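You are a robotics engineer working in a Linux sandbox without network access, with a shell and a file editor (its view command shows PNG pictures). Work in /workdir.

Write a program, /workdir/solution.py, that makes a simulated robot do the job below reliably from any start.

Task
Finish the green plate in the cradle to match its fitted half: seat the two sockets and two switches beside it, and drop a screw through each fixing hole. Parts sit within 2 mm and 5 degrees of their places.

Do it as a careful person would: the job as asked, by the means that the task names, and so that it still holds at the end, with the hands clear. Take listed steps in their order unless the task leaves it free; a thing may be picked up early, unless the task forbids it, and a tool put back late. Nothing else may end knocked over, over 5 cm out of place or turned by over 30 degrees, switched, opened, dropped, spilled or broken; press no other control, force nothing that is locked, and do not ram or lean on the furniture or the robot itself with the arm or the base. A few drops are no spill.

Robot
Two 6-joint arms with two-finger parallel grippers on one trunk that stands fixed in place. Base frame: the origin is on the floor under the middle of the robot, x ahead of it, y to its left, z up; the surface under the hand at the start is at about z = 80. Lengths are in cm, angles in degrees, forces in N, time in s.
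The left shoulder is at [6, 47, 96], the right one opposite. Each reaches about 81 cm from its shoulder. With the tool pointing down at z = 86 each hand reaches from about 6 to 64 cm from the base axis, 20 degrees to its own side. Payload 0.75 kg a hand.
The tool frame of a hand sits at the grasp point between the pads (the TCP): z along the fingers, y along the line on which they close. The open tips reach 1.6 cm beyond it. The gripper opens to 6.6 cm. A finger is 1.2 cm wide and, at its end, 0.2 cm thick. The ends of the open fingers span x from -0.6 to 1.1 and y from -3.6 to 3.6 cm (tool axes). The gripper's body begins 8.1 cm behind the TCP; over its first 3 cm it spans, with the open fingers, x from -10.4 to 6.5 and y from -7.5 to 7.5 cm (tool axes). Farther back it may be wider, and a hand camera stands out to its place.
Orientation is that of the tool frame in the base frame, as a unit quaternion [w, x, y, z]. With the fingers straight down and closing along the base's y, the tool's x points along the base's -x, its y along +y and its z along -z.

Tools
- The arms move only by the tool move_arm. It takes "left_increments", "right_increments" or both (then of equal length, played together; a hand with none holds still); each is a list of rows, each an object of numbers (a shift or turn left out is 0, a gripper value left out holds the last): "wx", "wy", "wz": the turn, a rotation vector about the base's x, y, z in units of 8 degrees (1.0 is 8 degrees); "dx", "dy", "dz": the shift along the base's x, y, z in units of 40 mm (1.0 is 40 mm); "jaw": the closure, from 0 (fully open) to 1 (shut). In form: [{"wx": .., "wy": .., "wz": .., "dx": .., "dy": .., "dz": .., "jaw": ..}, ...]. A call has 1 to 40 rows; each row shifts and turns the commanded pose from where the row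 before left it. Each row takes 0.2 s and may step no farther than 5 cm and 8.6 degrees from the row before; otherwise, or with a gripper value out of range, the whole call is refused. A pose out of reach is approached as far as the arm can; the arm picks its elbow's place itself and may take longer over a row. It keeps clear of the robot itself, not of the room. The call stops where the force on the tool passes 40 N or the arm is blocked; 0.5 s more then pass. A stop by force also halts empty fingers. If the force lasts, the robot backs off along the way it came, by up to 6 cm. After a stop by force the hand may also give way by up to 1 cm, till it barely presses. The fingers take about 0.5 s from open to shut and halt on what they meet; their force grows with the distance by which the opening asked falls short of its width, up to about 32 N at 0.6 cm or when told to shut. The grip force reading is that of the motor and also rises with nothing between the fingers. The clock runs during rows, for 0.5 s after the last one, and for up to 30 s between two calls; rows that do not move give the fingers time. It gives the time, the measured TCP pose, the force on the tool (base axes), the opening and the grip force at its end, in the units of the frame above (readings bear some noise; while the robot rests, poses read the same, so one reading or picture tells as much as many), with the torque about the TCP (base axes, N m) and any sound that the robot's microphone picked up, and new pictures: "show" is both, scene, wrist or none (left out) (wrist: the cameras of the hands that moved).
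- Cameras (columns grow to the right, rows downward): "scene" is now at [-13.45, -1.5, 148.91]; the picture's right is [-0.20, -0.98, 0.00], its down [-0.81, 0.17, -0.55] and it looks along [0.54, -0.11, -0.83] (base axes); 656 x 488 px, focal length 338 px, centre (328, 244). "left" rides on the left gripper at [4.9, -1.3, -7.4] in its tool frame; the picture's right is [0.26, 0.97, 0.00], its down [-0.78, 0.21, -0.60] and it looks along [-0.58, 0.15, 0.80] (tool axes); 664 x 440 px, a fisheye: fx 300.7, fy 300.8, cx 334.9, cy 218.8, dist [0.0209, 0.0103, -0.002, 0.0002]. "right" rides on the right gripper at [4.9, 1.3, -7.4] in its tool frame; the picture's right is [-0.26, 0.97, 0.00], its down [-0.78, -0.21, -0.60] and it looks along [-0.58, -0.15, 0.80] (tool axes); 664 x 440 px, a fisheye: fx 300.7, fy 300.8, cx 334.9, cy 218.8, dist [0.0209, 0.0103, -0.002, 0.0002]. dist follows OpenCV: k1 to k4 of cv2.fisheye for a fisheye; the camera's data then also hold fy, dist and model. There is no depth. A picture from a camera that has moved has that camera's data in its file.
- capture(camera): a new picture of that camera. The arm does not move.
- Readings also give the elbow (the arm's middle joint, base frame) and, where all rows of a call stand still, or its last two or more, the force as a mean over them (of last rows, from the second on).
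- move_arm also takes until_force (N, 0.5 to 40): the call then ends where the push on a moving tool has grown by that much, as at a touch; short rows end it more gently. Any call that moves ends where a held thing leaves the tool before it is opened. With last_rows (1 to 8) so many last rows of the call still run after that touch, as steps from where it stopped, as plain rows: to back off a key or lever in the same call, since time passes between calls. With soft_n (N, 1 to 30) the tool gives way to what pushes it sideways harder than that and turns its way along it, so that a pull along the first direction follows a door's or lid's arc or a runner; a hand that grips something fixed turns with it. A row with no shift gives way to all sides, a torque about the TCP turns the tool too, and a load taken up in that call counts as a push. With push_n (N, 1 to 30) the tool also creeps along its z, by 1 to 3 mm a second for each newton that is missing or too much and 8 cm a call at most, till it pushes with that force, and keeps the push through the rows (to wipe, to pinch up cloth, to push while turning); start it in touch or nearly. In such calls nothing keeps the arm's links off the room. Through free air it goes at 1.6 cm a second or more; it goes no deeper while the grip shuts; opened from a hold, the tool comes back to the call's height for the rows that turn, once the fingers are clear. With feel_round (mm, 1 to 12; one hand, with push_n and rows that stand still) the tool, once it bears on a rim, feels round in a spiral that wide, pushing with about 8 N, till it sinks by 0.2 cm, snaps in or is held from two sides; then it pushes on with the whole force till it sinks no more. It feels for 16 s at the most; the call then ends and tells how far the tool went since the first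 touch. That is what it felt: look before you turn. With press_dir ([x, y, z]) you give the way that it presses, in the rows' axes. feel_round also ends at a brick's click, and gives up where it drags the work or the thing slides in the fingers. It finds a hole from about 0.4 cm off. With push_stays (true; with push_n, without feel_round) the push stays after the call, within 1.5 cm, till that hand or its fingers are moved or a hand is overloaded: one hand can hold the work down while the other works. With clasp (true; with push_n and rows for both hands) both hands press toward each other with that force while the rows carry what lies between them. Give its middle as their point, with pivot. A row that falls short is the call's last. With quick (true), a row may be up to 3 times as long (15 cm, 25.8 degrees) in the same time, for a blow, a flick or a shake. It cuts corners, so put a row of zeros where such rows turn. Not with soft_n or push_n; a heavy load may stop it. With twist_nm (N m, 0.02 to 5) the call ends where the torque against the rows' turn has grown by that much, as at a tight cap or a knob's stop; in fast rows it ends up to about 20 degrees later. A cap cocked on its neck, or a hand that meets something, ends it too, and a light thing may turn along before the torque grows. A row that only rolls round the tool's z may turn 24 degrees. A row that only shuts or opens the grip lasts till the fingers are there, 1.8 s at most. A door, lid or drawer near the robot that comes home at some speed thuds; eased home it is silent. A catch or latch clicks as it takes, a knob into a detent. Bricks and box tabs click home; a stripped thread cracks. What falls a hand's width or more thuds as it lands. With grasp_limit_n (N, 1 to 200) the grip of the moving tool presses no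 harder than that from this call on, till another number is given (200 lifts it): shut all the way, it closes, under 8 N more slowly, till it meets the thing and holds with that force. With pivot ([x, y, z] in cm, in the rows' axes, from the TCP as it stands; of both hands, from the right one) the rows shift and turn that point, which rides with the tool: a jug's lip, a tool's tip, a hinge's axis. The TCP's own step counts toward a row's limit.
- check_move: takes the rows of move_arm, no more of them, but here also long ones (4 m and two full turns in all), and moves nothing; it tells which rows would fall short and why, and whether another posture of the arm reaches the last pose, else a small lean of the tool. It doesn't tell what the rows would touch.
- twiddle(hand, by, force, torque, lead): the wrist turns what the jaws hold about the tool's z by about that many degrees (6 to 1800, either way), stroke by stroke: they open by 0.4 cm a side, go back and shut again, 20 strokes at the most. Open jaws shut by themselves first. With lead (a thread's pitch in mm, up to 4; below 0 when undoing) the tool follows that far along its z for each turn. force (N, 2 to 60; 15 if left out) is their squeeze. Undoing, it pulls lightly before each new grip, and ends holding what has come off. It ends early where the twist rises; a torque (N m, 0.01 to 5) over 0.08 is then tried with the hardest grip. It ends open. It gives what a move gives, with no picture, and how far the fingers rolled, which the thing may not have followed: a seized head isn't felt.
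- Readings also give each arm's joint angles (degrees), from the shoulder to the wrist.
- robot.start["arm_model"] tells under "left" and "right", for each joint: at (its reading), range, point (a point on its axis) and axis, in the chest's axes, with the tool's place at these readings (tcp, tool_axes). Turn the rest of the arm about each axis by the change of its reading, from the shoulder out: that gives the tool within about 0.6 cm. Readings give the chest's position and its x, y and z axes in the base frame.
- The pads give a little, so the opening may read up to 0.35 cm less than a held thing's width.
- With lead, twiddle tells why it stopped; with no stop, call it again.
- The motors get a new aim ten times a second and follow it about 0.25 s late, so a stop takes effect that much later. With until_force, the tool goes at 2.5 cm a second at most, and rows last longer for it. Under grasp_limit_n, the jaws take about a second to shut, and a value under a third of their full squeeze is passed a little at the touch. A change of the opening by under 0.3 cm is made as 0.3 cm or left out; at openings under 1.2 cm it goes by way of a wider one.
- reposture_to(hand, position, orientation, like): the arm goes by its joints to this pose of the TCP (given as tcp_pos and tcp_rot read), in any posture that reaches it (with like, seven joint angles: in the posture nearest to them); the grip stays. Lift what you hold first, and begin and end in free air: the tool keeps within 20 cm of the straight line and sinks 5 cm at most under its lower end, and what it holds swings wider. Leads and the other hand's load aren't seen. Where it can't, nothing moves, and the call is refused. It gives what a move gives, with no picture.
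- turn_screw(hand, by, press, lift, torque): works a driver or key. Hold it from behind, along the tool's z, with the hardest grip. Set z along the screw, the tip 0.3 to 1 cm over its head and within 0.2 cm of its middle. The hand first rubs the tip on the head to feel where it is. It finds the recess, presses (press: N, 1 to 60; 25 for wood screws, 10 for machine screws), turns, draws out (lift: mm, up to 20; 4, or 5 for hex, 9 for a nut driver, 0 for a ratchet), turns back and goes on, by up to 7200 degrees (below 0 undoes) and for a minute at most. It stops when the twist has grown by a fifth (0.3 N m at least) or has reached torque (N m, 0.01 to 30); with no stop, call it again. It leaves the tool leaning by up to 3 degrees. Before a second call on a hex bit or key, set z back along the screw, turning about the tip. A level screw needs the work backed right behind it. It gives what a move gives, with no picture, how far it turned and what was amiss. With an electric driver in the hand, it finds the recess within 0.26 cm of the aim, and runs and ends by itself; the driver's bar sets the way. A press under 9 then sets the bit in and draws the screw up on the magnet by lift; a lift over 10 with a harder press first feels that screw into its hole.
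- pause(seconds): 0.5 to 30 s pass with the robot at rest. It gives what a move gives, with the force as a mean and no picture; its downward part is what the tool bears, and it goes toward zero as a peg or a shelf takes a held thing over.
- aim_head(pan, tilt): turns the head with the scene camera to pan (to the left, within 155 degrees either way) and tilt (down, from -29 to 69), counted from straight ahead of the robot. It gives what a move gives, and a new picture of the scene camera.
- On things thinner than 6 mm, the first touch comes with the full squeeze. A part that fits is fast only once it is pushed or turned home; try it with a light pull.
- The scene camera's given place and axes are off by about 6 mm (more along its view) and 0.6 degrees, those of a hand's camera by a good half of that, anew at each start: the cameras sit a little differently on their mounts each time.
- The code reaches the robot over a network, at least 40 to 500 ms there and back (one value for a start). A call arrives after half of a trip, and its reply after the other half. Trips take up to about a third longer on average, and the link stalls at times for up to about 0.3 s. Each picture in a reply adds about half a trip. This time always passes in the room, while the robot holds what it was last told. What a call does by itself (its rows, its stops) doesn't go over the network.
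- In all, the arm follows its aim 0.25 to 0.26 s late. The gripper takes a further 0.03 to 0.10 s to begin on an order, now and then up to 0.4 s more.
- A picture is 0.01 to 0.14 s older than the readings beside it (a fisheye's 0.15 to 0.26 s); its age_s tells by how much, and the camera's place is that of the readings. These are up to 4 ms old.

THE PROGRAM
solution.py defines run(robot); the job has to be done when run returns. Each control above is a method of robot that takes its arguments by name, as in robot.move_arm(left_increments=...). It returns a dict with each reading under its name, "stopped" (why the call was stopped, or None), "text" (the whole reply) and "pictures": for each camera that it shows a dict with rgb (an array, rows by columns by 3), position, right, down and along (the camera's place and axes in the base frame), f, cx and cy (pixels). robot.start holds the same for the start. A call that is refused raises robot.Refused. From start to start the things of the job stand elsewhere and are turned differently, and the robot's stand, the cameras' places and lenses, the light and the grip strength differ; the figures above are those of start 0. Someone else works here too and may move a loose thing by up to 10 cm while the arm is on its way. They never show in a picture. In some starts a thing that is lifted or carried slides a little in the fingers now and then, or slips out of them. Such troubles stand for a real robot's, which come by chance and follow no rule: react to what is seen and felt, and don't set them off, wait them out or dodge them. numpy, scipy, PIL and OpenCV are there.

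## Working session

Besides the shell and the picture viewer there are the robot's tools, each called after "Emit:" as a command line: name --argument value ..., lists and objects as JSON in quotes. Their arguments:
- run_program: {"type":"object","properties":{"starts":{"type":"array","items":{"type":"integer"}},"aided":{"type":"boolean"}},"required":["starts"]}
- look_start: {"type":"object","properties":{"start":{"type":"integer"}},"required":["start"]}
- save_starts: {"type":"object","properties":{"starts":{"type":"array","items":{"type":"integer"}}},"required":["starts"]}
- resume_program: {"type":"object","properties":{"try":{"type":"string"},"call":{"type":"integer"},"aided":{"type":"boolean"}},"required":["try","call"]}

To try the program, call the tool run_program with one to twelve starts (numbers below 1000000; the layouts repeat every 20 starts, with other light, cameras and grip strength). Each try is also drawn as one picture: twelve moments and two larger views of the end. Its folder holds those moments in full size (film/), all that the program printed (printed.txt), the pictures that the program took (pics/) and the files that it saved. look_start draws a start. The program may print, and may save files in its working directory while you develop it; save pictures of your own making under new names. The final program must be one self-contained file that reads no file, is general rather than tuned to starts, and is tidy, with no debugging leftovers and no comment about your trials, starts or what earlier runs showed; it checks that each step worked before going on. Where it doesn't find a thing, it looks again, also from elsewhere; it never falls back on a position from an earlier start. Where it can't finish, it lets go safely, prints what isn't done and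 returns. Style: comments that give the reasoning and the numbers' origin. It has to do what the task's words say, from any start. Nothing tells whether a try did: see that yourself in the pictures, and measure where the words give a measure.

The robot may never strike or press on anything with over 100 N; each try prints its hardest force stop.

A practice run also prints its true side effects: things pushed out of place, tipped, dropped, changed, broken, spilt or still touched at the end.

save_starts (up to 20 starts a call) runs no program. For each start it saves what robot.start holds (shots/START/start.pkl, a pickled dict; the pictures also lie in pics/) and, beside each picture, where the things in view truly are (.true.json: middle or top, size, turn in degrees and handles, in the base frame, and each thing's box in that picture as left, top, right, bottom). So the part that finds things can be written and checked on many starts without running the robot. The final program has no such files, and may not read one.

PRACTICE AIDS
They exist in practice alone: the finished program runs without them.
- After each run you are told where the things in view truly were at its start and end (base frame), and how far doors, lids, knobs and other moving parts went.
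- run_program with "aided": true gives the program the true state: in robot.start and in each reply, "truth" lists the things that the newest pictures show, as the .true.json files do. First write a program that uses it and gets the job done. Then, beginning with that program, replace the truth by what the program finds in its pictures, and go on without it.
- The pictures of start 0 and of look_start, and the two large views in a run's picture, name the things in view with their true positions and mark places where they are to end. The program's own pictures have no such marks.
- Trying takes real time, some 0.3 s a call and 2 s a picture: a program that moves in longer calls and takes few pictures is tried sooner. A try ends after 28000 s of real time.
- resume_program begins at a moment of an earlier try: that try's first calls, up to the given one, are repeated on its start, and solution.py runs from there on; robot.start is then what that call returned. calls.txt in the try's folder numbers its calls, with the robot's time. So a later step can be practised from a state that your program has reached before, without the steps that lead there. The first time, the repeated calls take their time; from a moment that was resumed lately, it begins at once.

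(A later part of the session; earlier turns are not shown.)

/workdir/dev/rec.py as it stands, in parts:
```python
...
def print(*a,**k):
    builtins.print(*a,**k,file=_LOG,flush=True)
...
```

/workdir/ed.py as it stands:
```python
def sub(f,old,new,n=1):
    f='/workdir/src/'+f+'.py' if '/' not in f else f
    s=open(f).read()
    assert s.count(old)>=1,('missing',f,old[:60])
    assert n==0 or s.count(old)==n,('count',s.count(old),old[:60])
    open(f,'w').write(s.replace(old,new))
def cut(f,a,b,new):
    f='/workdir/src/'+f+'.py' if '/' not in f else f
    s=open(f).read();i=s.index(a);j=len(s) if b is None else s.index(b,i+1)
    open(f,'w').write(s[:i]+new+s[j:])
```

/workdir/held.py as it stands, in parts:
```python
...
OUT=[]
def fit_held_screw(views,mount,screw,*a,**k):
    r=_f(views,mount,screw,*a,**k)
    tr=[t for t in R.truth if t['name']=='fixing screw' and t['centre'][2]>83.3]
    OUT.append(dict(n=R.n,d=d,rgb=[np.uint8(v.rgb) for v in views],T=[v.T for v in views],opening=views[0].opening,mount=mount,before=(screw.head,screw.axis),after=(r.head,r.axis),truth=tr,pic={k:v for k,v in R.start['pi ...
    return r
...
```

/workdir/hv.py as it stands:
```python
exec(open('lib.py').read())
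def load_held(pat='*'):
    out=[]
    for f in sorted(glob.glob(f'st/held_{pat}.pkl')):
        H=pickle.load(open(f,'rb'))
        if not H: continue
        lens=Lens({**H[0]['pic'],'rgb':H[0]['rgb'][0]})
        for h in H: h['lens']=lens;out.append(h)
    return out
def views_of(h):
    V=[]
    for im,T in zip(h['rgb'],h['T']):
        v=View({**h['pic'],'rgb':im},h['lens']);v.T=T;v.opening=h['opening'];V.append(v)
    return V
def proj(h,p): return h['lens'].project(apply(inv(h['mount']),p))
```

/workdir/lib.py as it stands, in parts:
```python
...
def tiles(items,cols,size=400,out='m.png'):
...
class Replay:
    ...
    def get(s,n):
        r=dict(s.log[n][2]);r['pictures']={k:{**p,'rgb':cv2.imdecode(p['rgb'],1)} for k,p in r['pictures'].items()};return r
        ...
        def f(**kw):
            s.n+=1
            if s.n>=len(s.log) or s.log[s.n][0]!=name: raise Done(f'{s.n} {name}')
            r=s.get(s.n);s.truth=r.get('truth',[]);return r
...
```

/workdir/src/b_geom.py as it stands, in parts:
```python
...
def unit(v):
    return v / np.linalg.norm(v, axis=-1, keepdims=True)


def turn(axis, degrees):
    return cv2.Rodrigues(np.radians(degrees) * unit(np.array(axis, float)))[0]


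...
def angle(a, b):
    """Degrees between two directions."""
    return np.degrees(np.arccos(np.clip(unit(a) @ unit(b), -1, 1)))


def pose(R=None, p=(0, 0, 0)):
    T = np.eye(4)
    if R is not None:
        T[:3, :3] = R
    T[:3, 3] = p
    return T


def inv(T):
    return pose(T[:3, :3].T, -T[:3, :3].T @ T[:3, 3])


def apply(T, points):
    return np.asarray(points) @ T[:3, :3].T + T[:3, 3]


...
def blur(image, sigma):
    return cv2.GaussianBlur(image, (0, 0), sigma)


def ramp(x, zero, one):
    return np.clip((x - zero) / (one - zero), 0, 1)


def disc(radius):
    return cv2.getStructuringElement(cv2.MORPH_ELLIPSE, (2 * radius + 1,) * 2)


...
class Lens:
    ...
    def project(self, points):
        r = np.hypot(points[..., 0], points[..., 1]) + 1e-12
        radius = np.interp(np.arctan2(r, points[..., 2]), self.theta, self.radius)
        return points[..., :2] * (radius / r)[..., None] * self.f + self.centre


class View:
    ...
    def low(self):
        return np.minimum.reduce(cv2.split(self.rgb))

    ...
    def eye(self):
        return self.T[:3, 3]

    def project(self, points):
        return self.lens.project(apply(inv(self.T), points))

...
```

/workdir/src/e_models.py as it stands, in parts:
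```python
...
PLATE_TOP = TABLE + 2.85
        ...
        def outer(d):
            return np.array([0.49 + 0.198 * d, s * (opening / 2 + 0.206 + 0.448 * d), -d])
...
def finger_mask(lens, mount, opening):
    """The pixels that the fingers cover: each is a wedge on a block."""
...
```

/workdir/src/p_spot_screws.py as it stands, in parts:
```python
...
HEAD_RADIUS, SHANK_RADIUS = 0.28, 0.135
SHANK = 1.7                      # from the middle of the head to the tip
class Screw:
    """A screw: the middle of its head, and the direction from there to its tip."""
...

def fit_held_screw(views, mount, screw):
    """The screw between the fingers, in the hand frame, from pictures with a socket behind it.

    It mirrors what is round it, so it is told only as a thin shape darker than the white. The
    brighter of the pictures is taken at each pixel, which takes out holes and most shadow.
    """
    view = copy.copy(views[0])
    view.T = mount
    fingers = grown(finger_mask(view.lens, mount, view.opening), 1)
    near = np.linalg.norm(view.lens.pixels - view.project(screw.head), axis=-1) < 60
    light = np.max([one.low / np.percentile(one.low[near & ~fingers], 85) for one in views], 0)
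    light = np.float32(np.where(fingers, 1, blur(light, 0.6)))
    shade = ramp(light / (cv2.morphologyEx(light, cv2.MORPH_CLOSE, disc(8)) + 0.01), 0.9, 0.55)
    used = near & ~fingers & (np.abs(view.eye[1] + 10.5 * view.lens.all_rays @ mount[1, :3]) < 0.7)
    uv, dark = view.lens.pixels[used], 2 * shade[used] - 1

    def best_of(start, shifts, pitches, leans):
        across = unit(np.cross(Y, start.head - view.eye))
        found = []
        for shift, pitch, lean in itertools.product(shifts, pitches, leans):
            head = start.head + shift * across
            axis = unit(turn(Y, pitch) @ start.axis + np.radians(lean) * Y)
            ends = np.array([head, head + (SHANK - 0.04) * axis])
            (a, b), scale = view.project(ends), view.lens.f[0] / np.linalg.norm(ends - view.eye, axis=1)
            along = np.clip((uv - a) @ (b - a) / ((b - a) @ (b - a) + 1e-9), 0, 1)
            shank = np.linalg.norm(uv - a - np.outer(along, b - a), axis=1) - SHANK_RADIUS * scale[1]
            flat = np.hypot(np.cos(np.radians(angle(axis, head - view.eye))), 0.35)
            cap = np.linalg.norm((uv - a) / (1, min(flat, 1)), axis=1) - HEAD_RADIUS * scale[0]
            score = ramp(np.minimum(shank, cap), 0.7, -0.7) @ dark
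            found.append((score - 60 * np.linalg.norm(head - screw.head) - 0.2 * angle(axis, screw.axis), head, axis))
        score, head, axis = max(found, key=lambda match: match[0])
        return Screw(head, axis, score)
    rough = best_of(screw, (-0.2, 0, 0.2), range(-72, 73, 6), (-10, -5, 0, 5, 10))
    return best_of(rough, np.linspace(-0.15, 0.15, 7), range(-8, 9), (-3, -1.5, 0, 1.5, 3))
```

View /workdir/m.png

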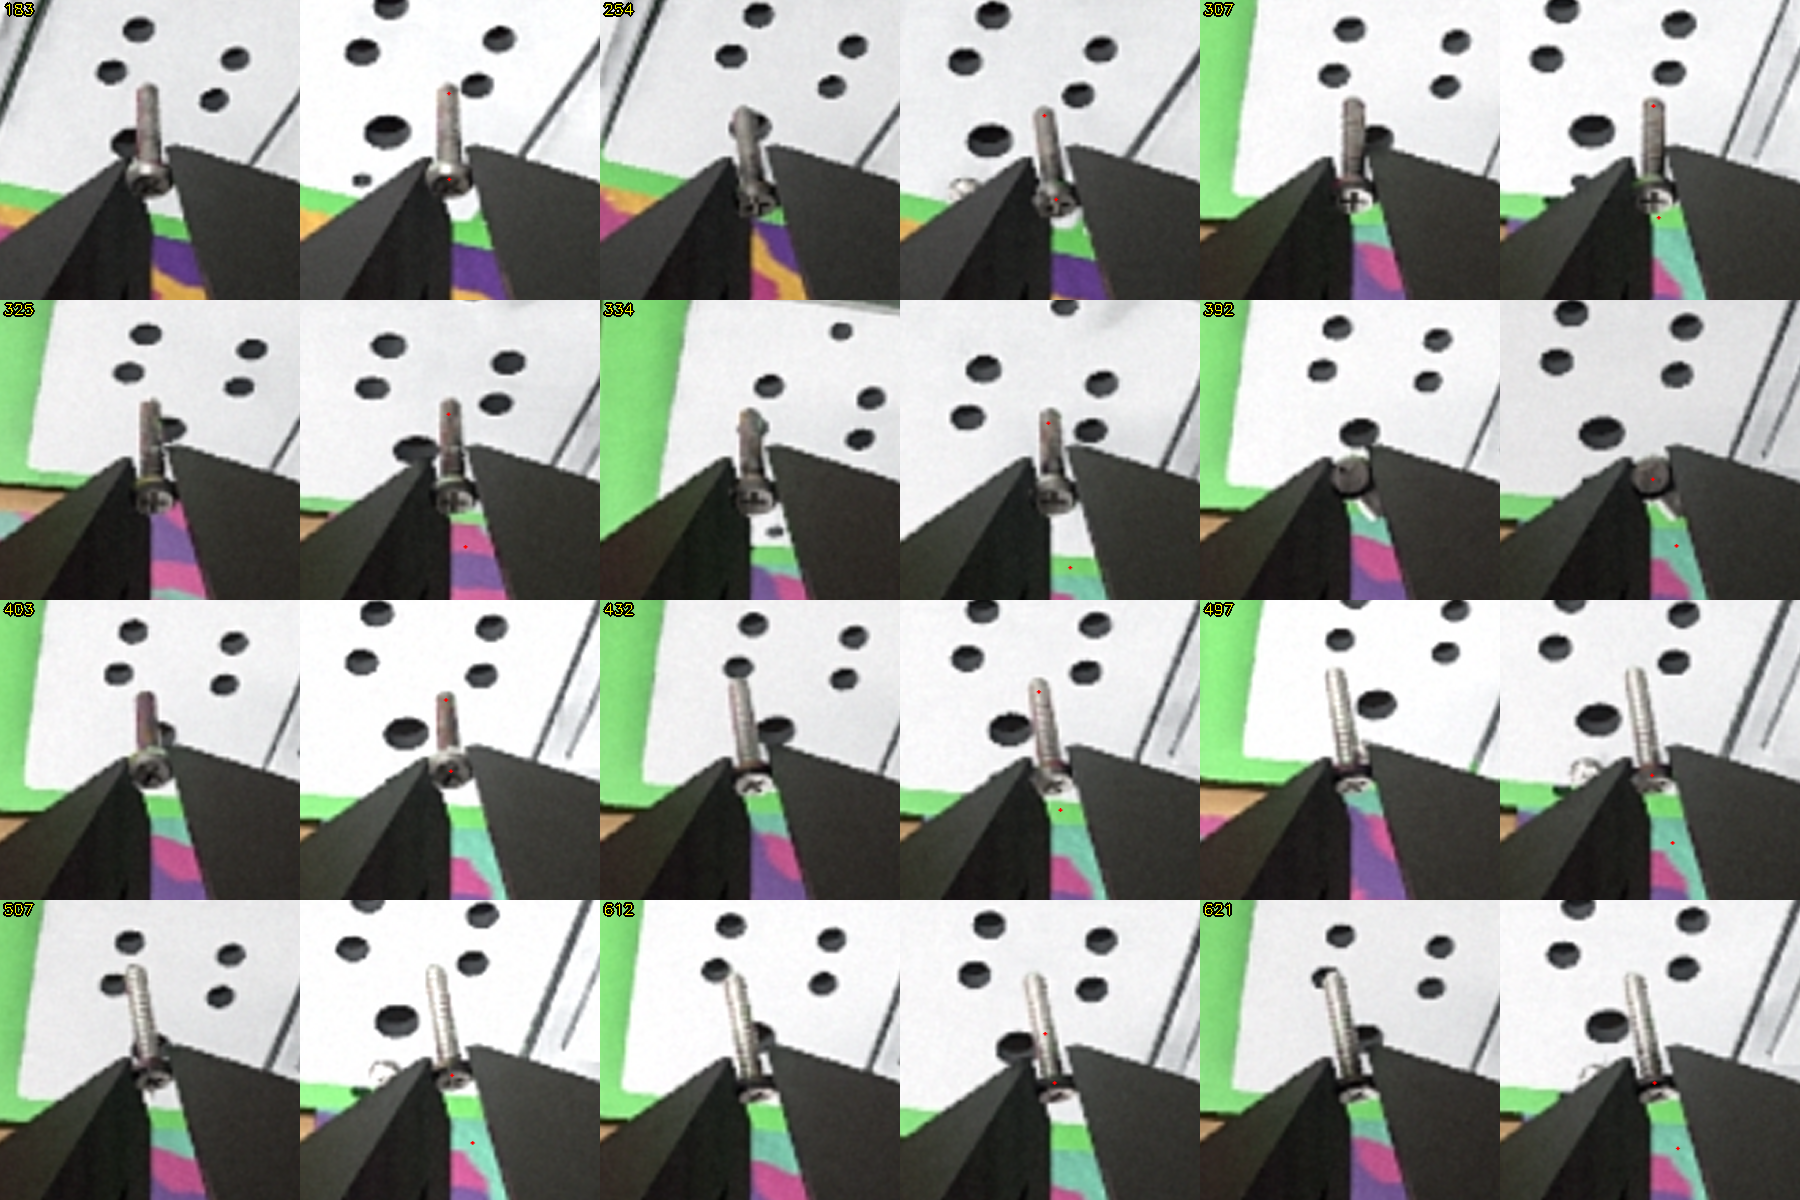

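```bash
cd /workdir && cat > e.py <<'E'
from ed import *
cut('p_spot_screws','def fit_held_screw',None,'''def fit_held_screw(views, mount, screw):
    """The screw between the fingers, in the hand frame, from pictures with a socket behind it.

    It mirrors what is round it, so it is told only as the shape that is neither white nor
    strongly coloured in any picture; that also takes out the socket's holes and most shadow.
    """
    view = copy.copy(views[0])
    view.T = mount
    fingers = finger_mask(view.lens, mount, view.opening)
    near = (np.linalg.norm(view.lens.pixels - view.project(screw.head), axis=-1) < 70) & ~fingers
    whites = [np.percentile(one.low[near], 85) for one in views]
    light = np.max([one.low / white for one, white in zip(views, whites)], 0)
    colour = np.max([(one.high - one.low) / white for one, white in zip(views, whites)], 0)
    light = np.float32(np.where(fingers, 1, blur(light, 0.5)))
    light /= cv2.morphologyEx(light, cv2.MORPH_CLOSE, disc(9)) + 0.01
    light = cv2.morphologyEx(light, cv2.MORPH_OPEN, np.ones((1, 7)))       # a lit shank is dark at its rims only
    solid = ramp(light, 0.9, 0.75) * ramp(blur(colour, 0.7), 0.28, 0.15)
    used = near & (np.abs(view.eye[1] + 10.5 * view.lens.all_rays @ mount[1, :3]) < 0.7)
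    uv, solid = view.lens.pixels[used], 2 * solid[used] - 1

    def best_of(start, shifts, pitches, leans):
        across = unit(np.cross(Y, start.head - view.eye))
        found = []
        for shift, pitch, lean in itertools.product(shifts, pitches, leans):
            head = start.head + shift * across
            axis = unit(turn(Y, pitch) @ start.axis + np.radians(lean) * Y)
            ends = np.array([head, head + (SHANK - 0.06) * axis])
            (a, b), scale = view.project(ends), view.lens.f[0] / np.linalg.norm(ends - view.eye, axis=1)
            along = np.clip((uv - a) @ (b - a) / ((b - a) @ (b - a) + 1e-9), 0, 1)
            shank = np.linalg.norm(uv - a - np.outer(along, b - a), axis=1) - SHANK_RADIUS * scale[1]
            flat = np.hypot(np.cos(np.radians(angle(axis, head - view.eye))), 0.5)
            cap = np.linalg.norm((uv - a) / (1, min(flat, 1)), axis=1) - HEAD_RADIUS * scale[0]
            score = ramp(np.minimum(shank, cap), 0.7, -0.7) @ solid
            found.append((score - 30 * np.linalg.norm(head - screw.head) - 0.1 * angle(axis, screw.axis), head, axis))
        score, head, axis = max(found, key=lambda match: match[0])
        return Screw(head, axis, score)
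    rough = best_of(screw, (-0.4, -0.2, 0, 0.2, 0.4), range(-72, 73, 6), (-10, -5, 0, 5, 10))
    return best_of(rough, np.linspace(-0.15, 0.15, 11), range(-10, 11), (-3, -1.5, 0, 1.5, 3))
''')
E
python3 e.py
cat > t.py <<'E'
exec(open('hv.py').read())
H=load_held()
it=[]
for h in H:
    V=views_of(h)
    if not h['truth']: continue
    t=h['truth'][0];pt=h['ptruth'];P=h['plate']@inv(pose(turn(Z,pt['yaw']+90),[*pt['centre'][:2],PLATE_TOP]))
    hand=h['T'][1]@inv(h['mount']);c=apply(inv(hand)@P,t['centre']);down=inv(hand)[:3,:3]@-Z
    b=Screw(*h['before'],0)
    if h['n'] in (325,334): b=Screw(np.array([.29,0,-.57]),turn(Y,20)@Z,0)
    t0=time.time();r=fit_held_screw(V,h['mount'],b)
    sl=lambda a:round(np.degrees(np.arctan2(a[0],a[2])))
    sight=unit((c-h['mount'][:3,3])*(1,0,1));ac=np.cross(Y,sight)
    print(h['d'][-2:],h['n'],'dhead',(r.head-b.head).round(2),'slant',sl(r.axis),'lean',round(57*r.axis[1]),'down',sl(down),'tilt',round(angle(r.axis,down)),'true',t['tilt'],'err across/y/along',np.round([(r.middle-c)@ac,(r.middle-c)[1],(r.middle-c)@sight],2),round(r.score),round(time.time()-t0,2))
    it+=[(h['rgb'][1],proj(h,np.array([0.4,0,0.3])),50,h['n'],proj(h,np.array([r.head,r.tip])),proj(h,c))]
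tiles(it,8,220)
E
python3 t.py
```

```text
21 200 dhead [0.08 0.   0.04] slant 13 lean 0 down 20 tilt 7 true 4 err across/y/along [-0.03  0.05  0.05] 323 0.6
21 236 dhead [0.05 0.   0.03] slant 16 lean 0 down 20 tilt 4 true 2 err across/y/along [0.03 0.06 0.01] 327 0.58
21 260 dhead [0.08 0.   0.04] slant 15 lean -1 down 20 tilt 5 true 2 err across/y/along [0.03 0.04 0.04] 314 0.57
21 290 dhead [0.05 0.   0.03] slant 18 lean 0 down 20 tilt 2 true 2 err across/y/along [-0.03 -0.01  0.12] 321 0.55
21 317 dhead [0.12 0.   0.07] slant 16 lean -3 down 20 tilt 5 true 1 err across/y/along [ 0.02 -0.01  0.15] 314 0.58
21 349 dhead [0. 0. 0.] slant 0 lean 0 down 20 tilt 20 true 18 err across/y/along [ 0.07 -0.07  0.17] 215 0.56
21 438 dhead [0.1  0.   0.05] slant 13 lean -3 down 20 tilt 8 true 4 err across/y/along [-0.03 -0.02  0.04] 295 0.59
22 183 dhead [0. 0. 0.] slant 17 lean 3 down 21 tilt 5 true 4 err across/y/along [-0.02  0.04  0.07] 361 0.62
22 201 dhead [0. 0. 0.] slant 16 lean 3 down 15 tilt 1 true 5 err across/y/along [-0.07 -0.06  0.07] 361 0.59
22 229 dhead [0. 0. 0.] slant 18 lean 3 down 20 tilt 4 true 4 err across/y/along [-0.05 -0.06  0.15] 350 0.62
22 254 dhead [-0.03  0.   -0.01] slant 16 lean -1 down 20 tilt 4 true 1 err across/y/along [ 0.15 -0.01 -0.02] 345 0.62
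22 278 dhead [0.03 0.   0.01] slant 16 lean 5 down 21 tilt 6 true 6 err across/y/along [-0.05 -0.    0.07] 340 0.6
22 307 dhead [-0.05  0.   -0.03] slant 17 lean 5 down 21 tilt 7 true 5 err across/y/along [-0.01 -0.02  0.07] 349 0.63
22 325 dhead [-0.05  0.   -0.03] slant 17 lean 3 down 28 tilt 11 true 8 err across/y/along [-0.09 -0.02  0.11] 350 0.63
22 334 dhead [-0.05  0.   -0.03] slant 11 lean 1 down 20 tilt 9 true 6 err across/y/along [-0.01  0.    0.11] 335 0.63
22 353 dhead [0.05 0.   0.03] slant 15 lean 3 down 20 tilt 6 true 4 err across/y/along [-0.05  0.03  0.18] 335 0.63
22 392 dhead [-0.03  0.   -0.01] slant -43 lean 0 down 20 tilt 63 true 64 err across/y/along [-0.03 -0.01  0.04] 230 0.62
22 403 dhead [0.13 0.   0.06] slant 9 lean 0 down 20 tilt 11 true 8 err across/y/along [-0.11  0.01  0.03] 298 0.64
22 432 dhead [0.08 0.   0.04] slant 21 lean -1 down 20 tilt 2 true 6 err across/y/along [-0.04  0.05  0.12] 351 0.6
22 441 dhead [0.35 0.   0.18] slant 15 lean 0 down 20 tilt 5 true 2 err across/y/along [-0.07  0.03  0.11] 323 0.57
22 497 dhead [0. 0. 0.] slant 26 lean -1 down 20 tilt 6 true 15 err across/y/along [-0.06 -0.06  0.24] 363 0.62
22 507 dhead [0.03 0.   0.01] slant 28 lean 0 down 20 tilt 8 true 14 err across/y/along [-0.11  0.03  0.07] 336 0.62
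22 517 dhead [0.08 0.   0.04] slant 28 lean 0 down 21 tilt 7 true 13 err across/y/along [-0.02  0.03  0.02] 367 0.63
22 527 dhead [0.08 0.   0.04] slant 27 lean 0 down 21 tilt 6 true 13 err across/y/along [-0.03 -0.04 -0.06] 356 0.65
22 537 dhead [0.03 0.   0.01] slant 27 lean 0 down 20 tilt 7 true 13 err across/y/along [-0.05 -0.   -0.09] 357 0.62
22 597 dhead [0.12 0.   0.06] slant 17 lean 0 down 20 tilt 3 true 3 err across/y/along [0.   0.   0.12] 333 0.63
22 612 dhead [-0.03  0.   -0.01] slant 31 lean -1 down 16 tilt 15 true 24 err across/y/along [-0.08 -0.04  0.21] 353 0.6
22 621 dhead [-0.03  0.   -0.01] slant 32 lean -1 down 20 tilt 12 true 19 err across/y/along [-0.03  0.01  0.21] 375 0.6
22 631 dhead [0. 0. 0.] slant 31 lean -1 down 20 tilt 11 true 18 err across/y/along [-0.07  0.    0.11] 372 0.61
22 641 dhead [0. 0. 0.] slant 31 lean -1 down 20 tilt 11 true 18 err across/y/along [-0.05 -0.05  0.11] 373 0.63
22 696 dhead [0.15 0.   0.08] slant 18 lean 0 down 20 tilt 2 true 2 err across/y/along [-0.03 -0.06  0.12] 334 0.62
```

View /workdir/m.png

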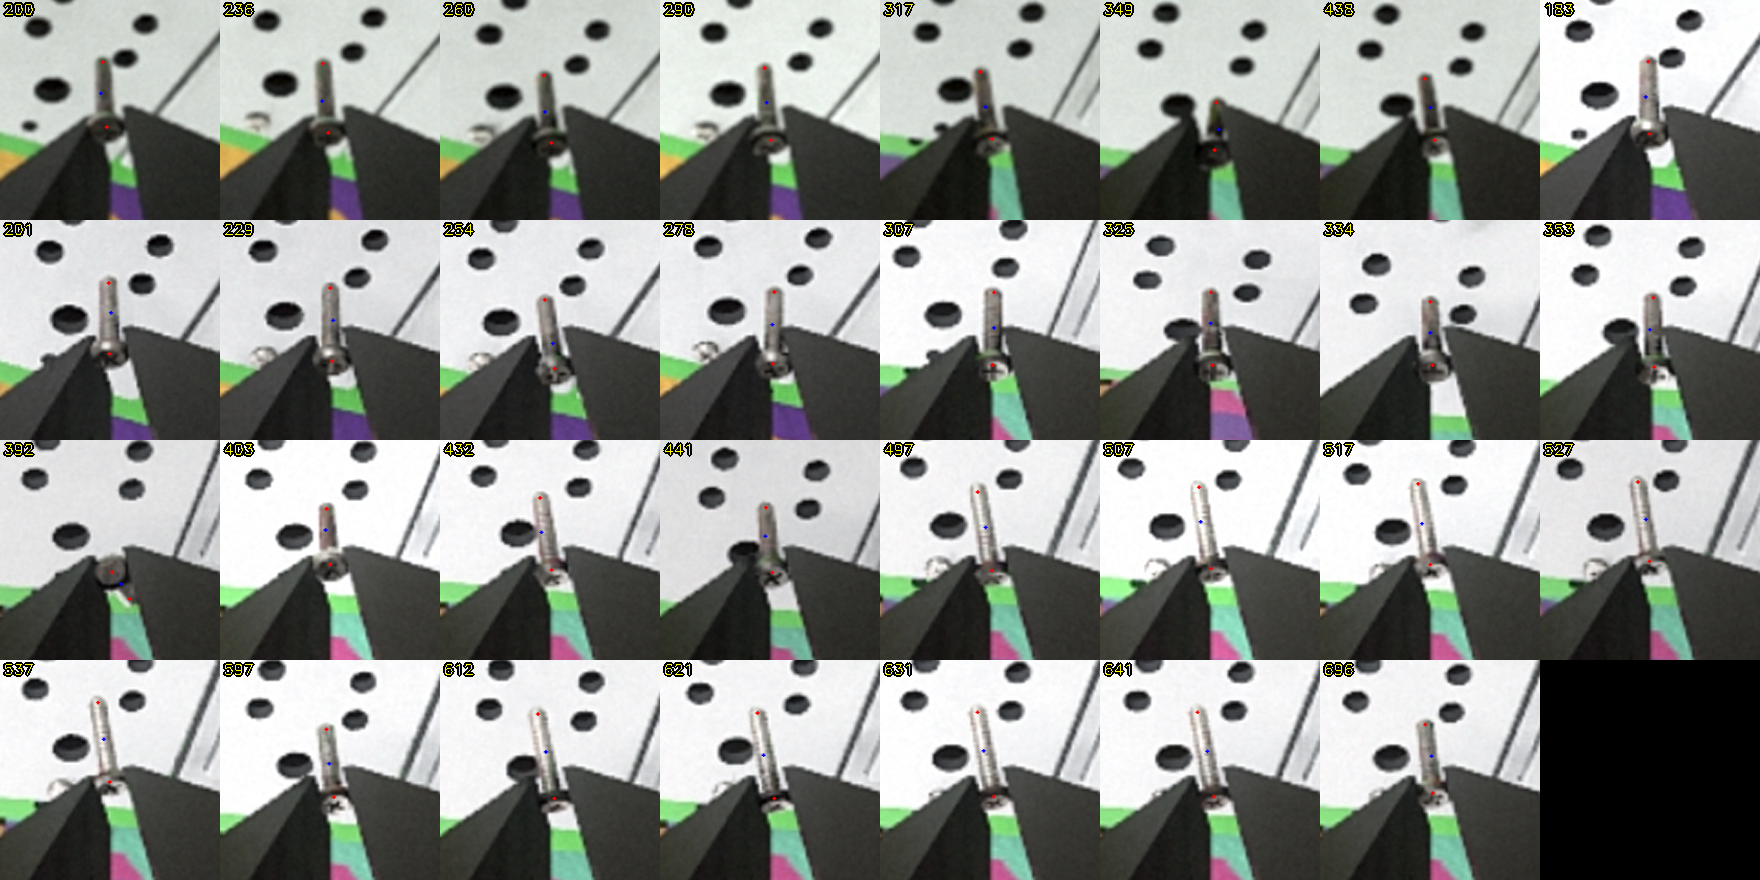

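```bash
cd /workdir && sed -i 's/head + (SHANK - 0.06) \* axis/head + (SHANK - SHANK_RADIUS) * axis/' src/p_spot_screws.py && python3 t.py | cut -d' ' -f1,2,7-; grep -v "settle\|  look" runs/018_start21/log.txt | awk '/===== [0-9]+ 0 8/{exit} 1' | grep -i "hold\|down\|seated\|pick\|stage" | cut -c1-130;grep -v "settle\|  look" runs/018_start22/log.txt | awk '/===== [0-9]+ 0 8/{exit} 1' | grep -i "hold\|down\|seated\|pick\|stage" | cut -c1-130
```

```text
21 200  0.04] slant 15 lean 0 down 20 tilt 5 true 4 err across/y/along [-0.01  0.05  0.03] 321 0.59
21 236  0.03] slant 18 lean 0 down 20 tilt 2 true 2 err across/y/along [ 0.05  0.06 -0.01] 326 0.59
21 260  0.04] slant 16 lean -1 down 20 tilt 4 true 2 err across/y/along [0.05 0.04 0.03] 312 0.62
21 290  0.03] slant 21 lean 0 down 20 tilt 1 true 2 err across/y/along [-0.01 -0.01  0.09] 321 0.59
21 317  0.07] slant 18 lean -3 down 20 tilt 4 true 1 err across/y/along [ 0.05 -0.01  0.14] 313 0.61
21 349 slant 1 lean 0 down 20 tilt 19 true 18 err across/y/along [ 0.08 -0.07  0.16] 214 0.66
21 438   0.05] slant 15 lean -3 down 20 tilt 6 true 4 err across/y/along [-0.01 -0.02  0.03] 294 0.5
22 183 slant 18 lean 3 down 21 tilt 4 true 4 err across/y/along [-0.01  0.04  0.06] 359 0.55
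22 201 slant 18 lean 3 down 15 tilt 3 true 5 err across/y/along [-0.05 -0.06  0.05] 358 0.52
22 229 slant 19 lean 3 down 20 tilt 4 true 4 err across/y/along [-0.04 -0.06  0.14] 348 0.55
22 254   -0.01] slant 17 lean -1 down 20 tilt 3 true 1 err across/y/along [ 0.16 -0.01 -0.03] 344 0.56
22 278  0.01] slant 18 lean 6 down 21 tilt 7 true 6 err across/y/along [-0.03  0.02  0.05] 339 0.53
22 307   -0.03] slant 19 lean 5 down 21 tilt 5 true 5 err across/y/along [ 0.01 -0.02  0.05] 348 0.57
22 325   -0.03] slant 18 lean 3 down 28 tilt 10 true 8 err across/y/along [-0.07 -0.02  0.1 ] 354 0.59
22 334   -0.03] slant 12 lean 1 down 20 tilt 8 true 6 err across/y/along [0.  0.  0.1] 334 0.59
22 353  0.03] slant 17 lean 3 down 20 tilt 5 true 4 err across/y/along [-0.03  0.03  0.16] 335 0.61
22 392   -0.01] slant -44 lean 0 down 20 tilt 64 true 64 err across/y/along [-0.04 -0.01  0.04] 230 0.56
22 403  0.06] slant 11 lean 0 down 20 tilt 9 true 8 err across/y/along [-0.09  0.01  0.02] 297 0.52
22 432  0.03] slant 25 lean 0 down 20 tilt 5 true 6 err across/y/along [-0.03  0.07  0.08] 351 0.53
22 441  0.18] slant 17 lean 0 down 20 tilt 3 true 2 err across/y/along [-0.05  0.03  0.1 ] 324 0.51
22 497   -0.01] slant 32 lean 0 down 20 tilt 12 true 15 err across/y/along [-0.03 -0.03  0.18] 365 0.58
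22 507  0.01] slant 30 lean 0 down 20 tilt 10 true 14 err across/y/along [-0.1   0.03  0.05] 337 0.59
22 517  0.04] slant 30 lean 0 down 21 tilt 9 true 13 err across/y/along [-0.    0.03 -0.  ] 366 0.59
22 527  0.04] slant 29 lean 0 down 21 tilt 8 true 13 err across/y/along [-0.01 -0.04 -0.08] 354 0.65
22 537  0.01] slant 29 lean 0 down 20 tilt 9 true 13 err across/y/along [-0.03 -0.   -0.12] 356 0.6
22 597  0.06] slant 19 lean 0 down 20 tilt 1 true 3 err across/y/along [0.02 0.   0.1 ] 334 0.57
22 612   -0.01] slant 34 lean -1 down 16 tilt 18 true 24 err across/y/along [-0.05 -0.04  0.18] 352 0.59
22 621   -0.01] slant 34 lean -1 down 20 tilt 14 true 19 err across/y/along [-0.01  0.01  0.19] 375 0.59
22 631 slant 33 lean -1 down 20 tilt 13 true 18 err across/y/along [-0.05  0.    0.09] 369 0.62
22 641 slant 33 lean -1 down 20 tilt 13 true 18 err across/y/along [-0.03 -0.05  0.09] 370 0.58
22 696  0.08] slant 20 lean 0 down 20 tilt 0 true 2 err across/y/along [-0.01 -0.06  0.1 ] 334 0.78
pick socket right True [[0.0, 1.0, -0.0], [0.91, -0.0, -0.41], [-0.41, 0.0, -0.91]]
  hold True [ 0.02  0.01  0.   -0.   -4.87 -0.  ] slide 0.02 rest 0.0
  down [0.07 0.01 0.79] 0.3
  down [0.06 0.02 0.48] 0.3
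  seated [ 0.11 -0.11 -0.01  0.23  0.09  0.02] 0.94 222
pick switch right True [[0.0, -1.0, -0.0], [-0.91, 0.0, -0.41], [0.41, 0.0, -0.91]]
  hold True [ 0.1  -0.01 -0.16 -0.03 -0.    0.05] slide -0.09 rest 1.0
  down [-0.01  0.15  0.61] 0.4
  down [-0.14  0.01  0.48] 0.4
  seated [ 0.01 -0.01  0.    0.25  0.36 -0.31] 0.98 124
pick switch left False [[0.0, -1.0, 0.0], [-1.0, -0.0, 0.0], [0.0, 0.0, -1.0]]
  stage [26.2  2.6 80. ] 0
  hold True [-0.02 -0.   -0.03 -0.   -4.97  0.  ] slide -0.05 rest 0.1
pick switch right True [[-0.0, 1.0, 0.0], [1.0, 0.0, 0.0], [0.0, 0.0, -1.0]]
  hold True [-0.1  -0.02 -0.23 -0.01 -0.03  0.01] slide -0.35 rest 1.8
  down [ 0.02 -0.04  0.81] 0.36
  down [-0.02 -0.05  0.52] 0.36
  seated [-0.04 -0.04 -0.01 -0.4   0.49 -0.09] 0.92 132
pick socket left False [[0.91, 0.0, -0.41], [0.0, -1.0, -0.0], [-0.41, 0.0, -0.91]]
  stage [27.2  1.7 80. ] 0
  hold True [ 0.    0.01 -0.   -0.01 -0.06 -0.01] slide 0.0 rest 0.0
pick socket right True [[0.0, 1.0, 0.0], [1.0, 0.0, 0.0], [0.0, 0.0, -1.0]]
  hold True [ 0.01 -0.   -0.    0.03 -0.05 -0.02] slide 0.01 rest 0.0
  down [0.08 0.09 0.72] 0.21
  down [0.07 0.1  0.33] 0.21
  seated [ 0.02 -0.01 -0.01 -0.28 -0.14  0.12] 0.99 216
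pick socket right True [[0.0, 1.0, -0.0], [0.98, -0.0, -0.21], [-0.21, 0.0, -0.98]]
  hold True [-0.01  0.01 -0.    0.02  0.02 -0.04] slide -0.01 rest 0.0
  down [-0.1  -0.08  0.67] 0.25
  down [-0.06 -0.1   0.39] 0.25
  seated [ 0.01 -0.01 -0.   -0.23 -0.53  0.16] 0.92 218
pick socket right True [[-0.0, 1.0, -0.0], [0.98, 0.0, 0.21], [0.21, 0.0, -0.98]]
  hold True [-0.03  0.06 -0.2  -0.01  0.04 -0.  ] slide -0.29 rest 2.5
  down [ 0.06 -0.02  0.72] 0.27
  down [-0.03  0.03  0.32] 0.27
  seated [-0.01  0.04  0.01 -0.51 -0.42 -0.35] 1.0 218
pick switch left False [[-0.0, 1.0, 0.0], [1.0, 0.0, 0.0], [0.0, 0.0, -1.0]]
  stage [26.8  0.7 80. ] 0
  hold True [-0.02 -0.   -0.   -0.   -0.04  0.  ] slide -0.04 rest 0.1
pick switch right True [[-0.0, 1.0, 0.0], [1.0, 0.0, 0.0], [0.0, 0.0, -1.0]]
  hold True [ 0.01 -0.01 -0.03  0.01 -0.01 -0.02] slide -0.0 rest 0.0
  down [-0.08 -0.04  0.47] 0.22
  down [-0.05 -0.06  0.2 ] 0.22
  seated [-0.07 -0.05  0.01  1.04 -0.12  0.23] 1.0 126
pick switch left False [[-0.0, 1.0, 0.0], [1.0, -0.0, 0.0], [0.0, 0.0, -1.0]]
  stage [26.8  0.7 80. ] 0
  hold True [ 0.03 -0.    0.02 -0.   -4.95  0.  ] slide 0.06 rest 0.2
pick switch right True [[-0.0, -1.0, 0.0], [-1.0, 0.0, 0.0], [0.0, 0.0, -1.0]]
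  hold True [-0.04 -0.01  0.04  0.01 -0.01 -0.  ] slide -0.02 rest 0.2
  down [-0.02  0.    0.68] 0.33
  down [ 0.04 -0.    0.47] 0.33
  seated [-0.01 -0.08 -0.   -0.92 -0.27 -0.04] 1.0 126
```

```bash
cd /workdir && cat > t.py <<'E'
exec(open('lib.py').read())
it=[]
for d,ns in (('018_start21',(220,249,275,304,332,366,451,724)),('018_start22',(214,243,265,291,363,416,453,711))):
    R=Replay(d)
    for n in ns:
        im=R.get(n)['pictures']['right']['rgb']
        it.append((im,(325,200),70,n) if n<700 else (im,(330,120),130,n))
tiles(it,4,400)
E
python3 t.py
```

```text
(no output)
```

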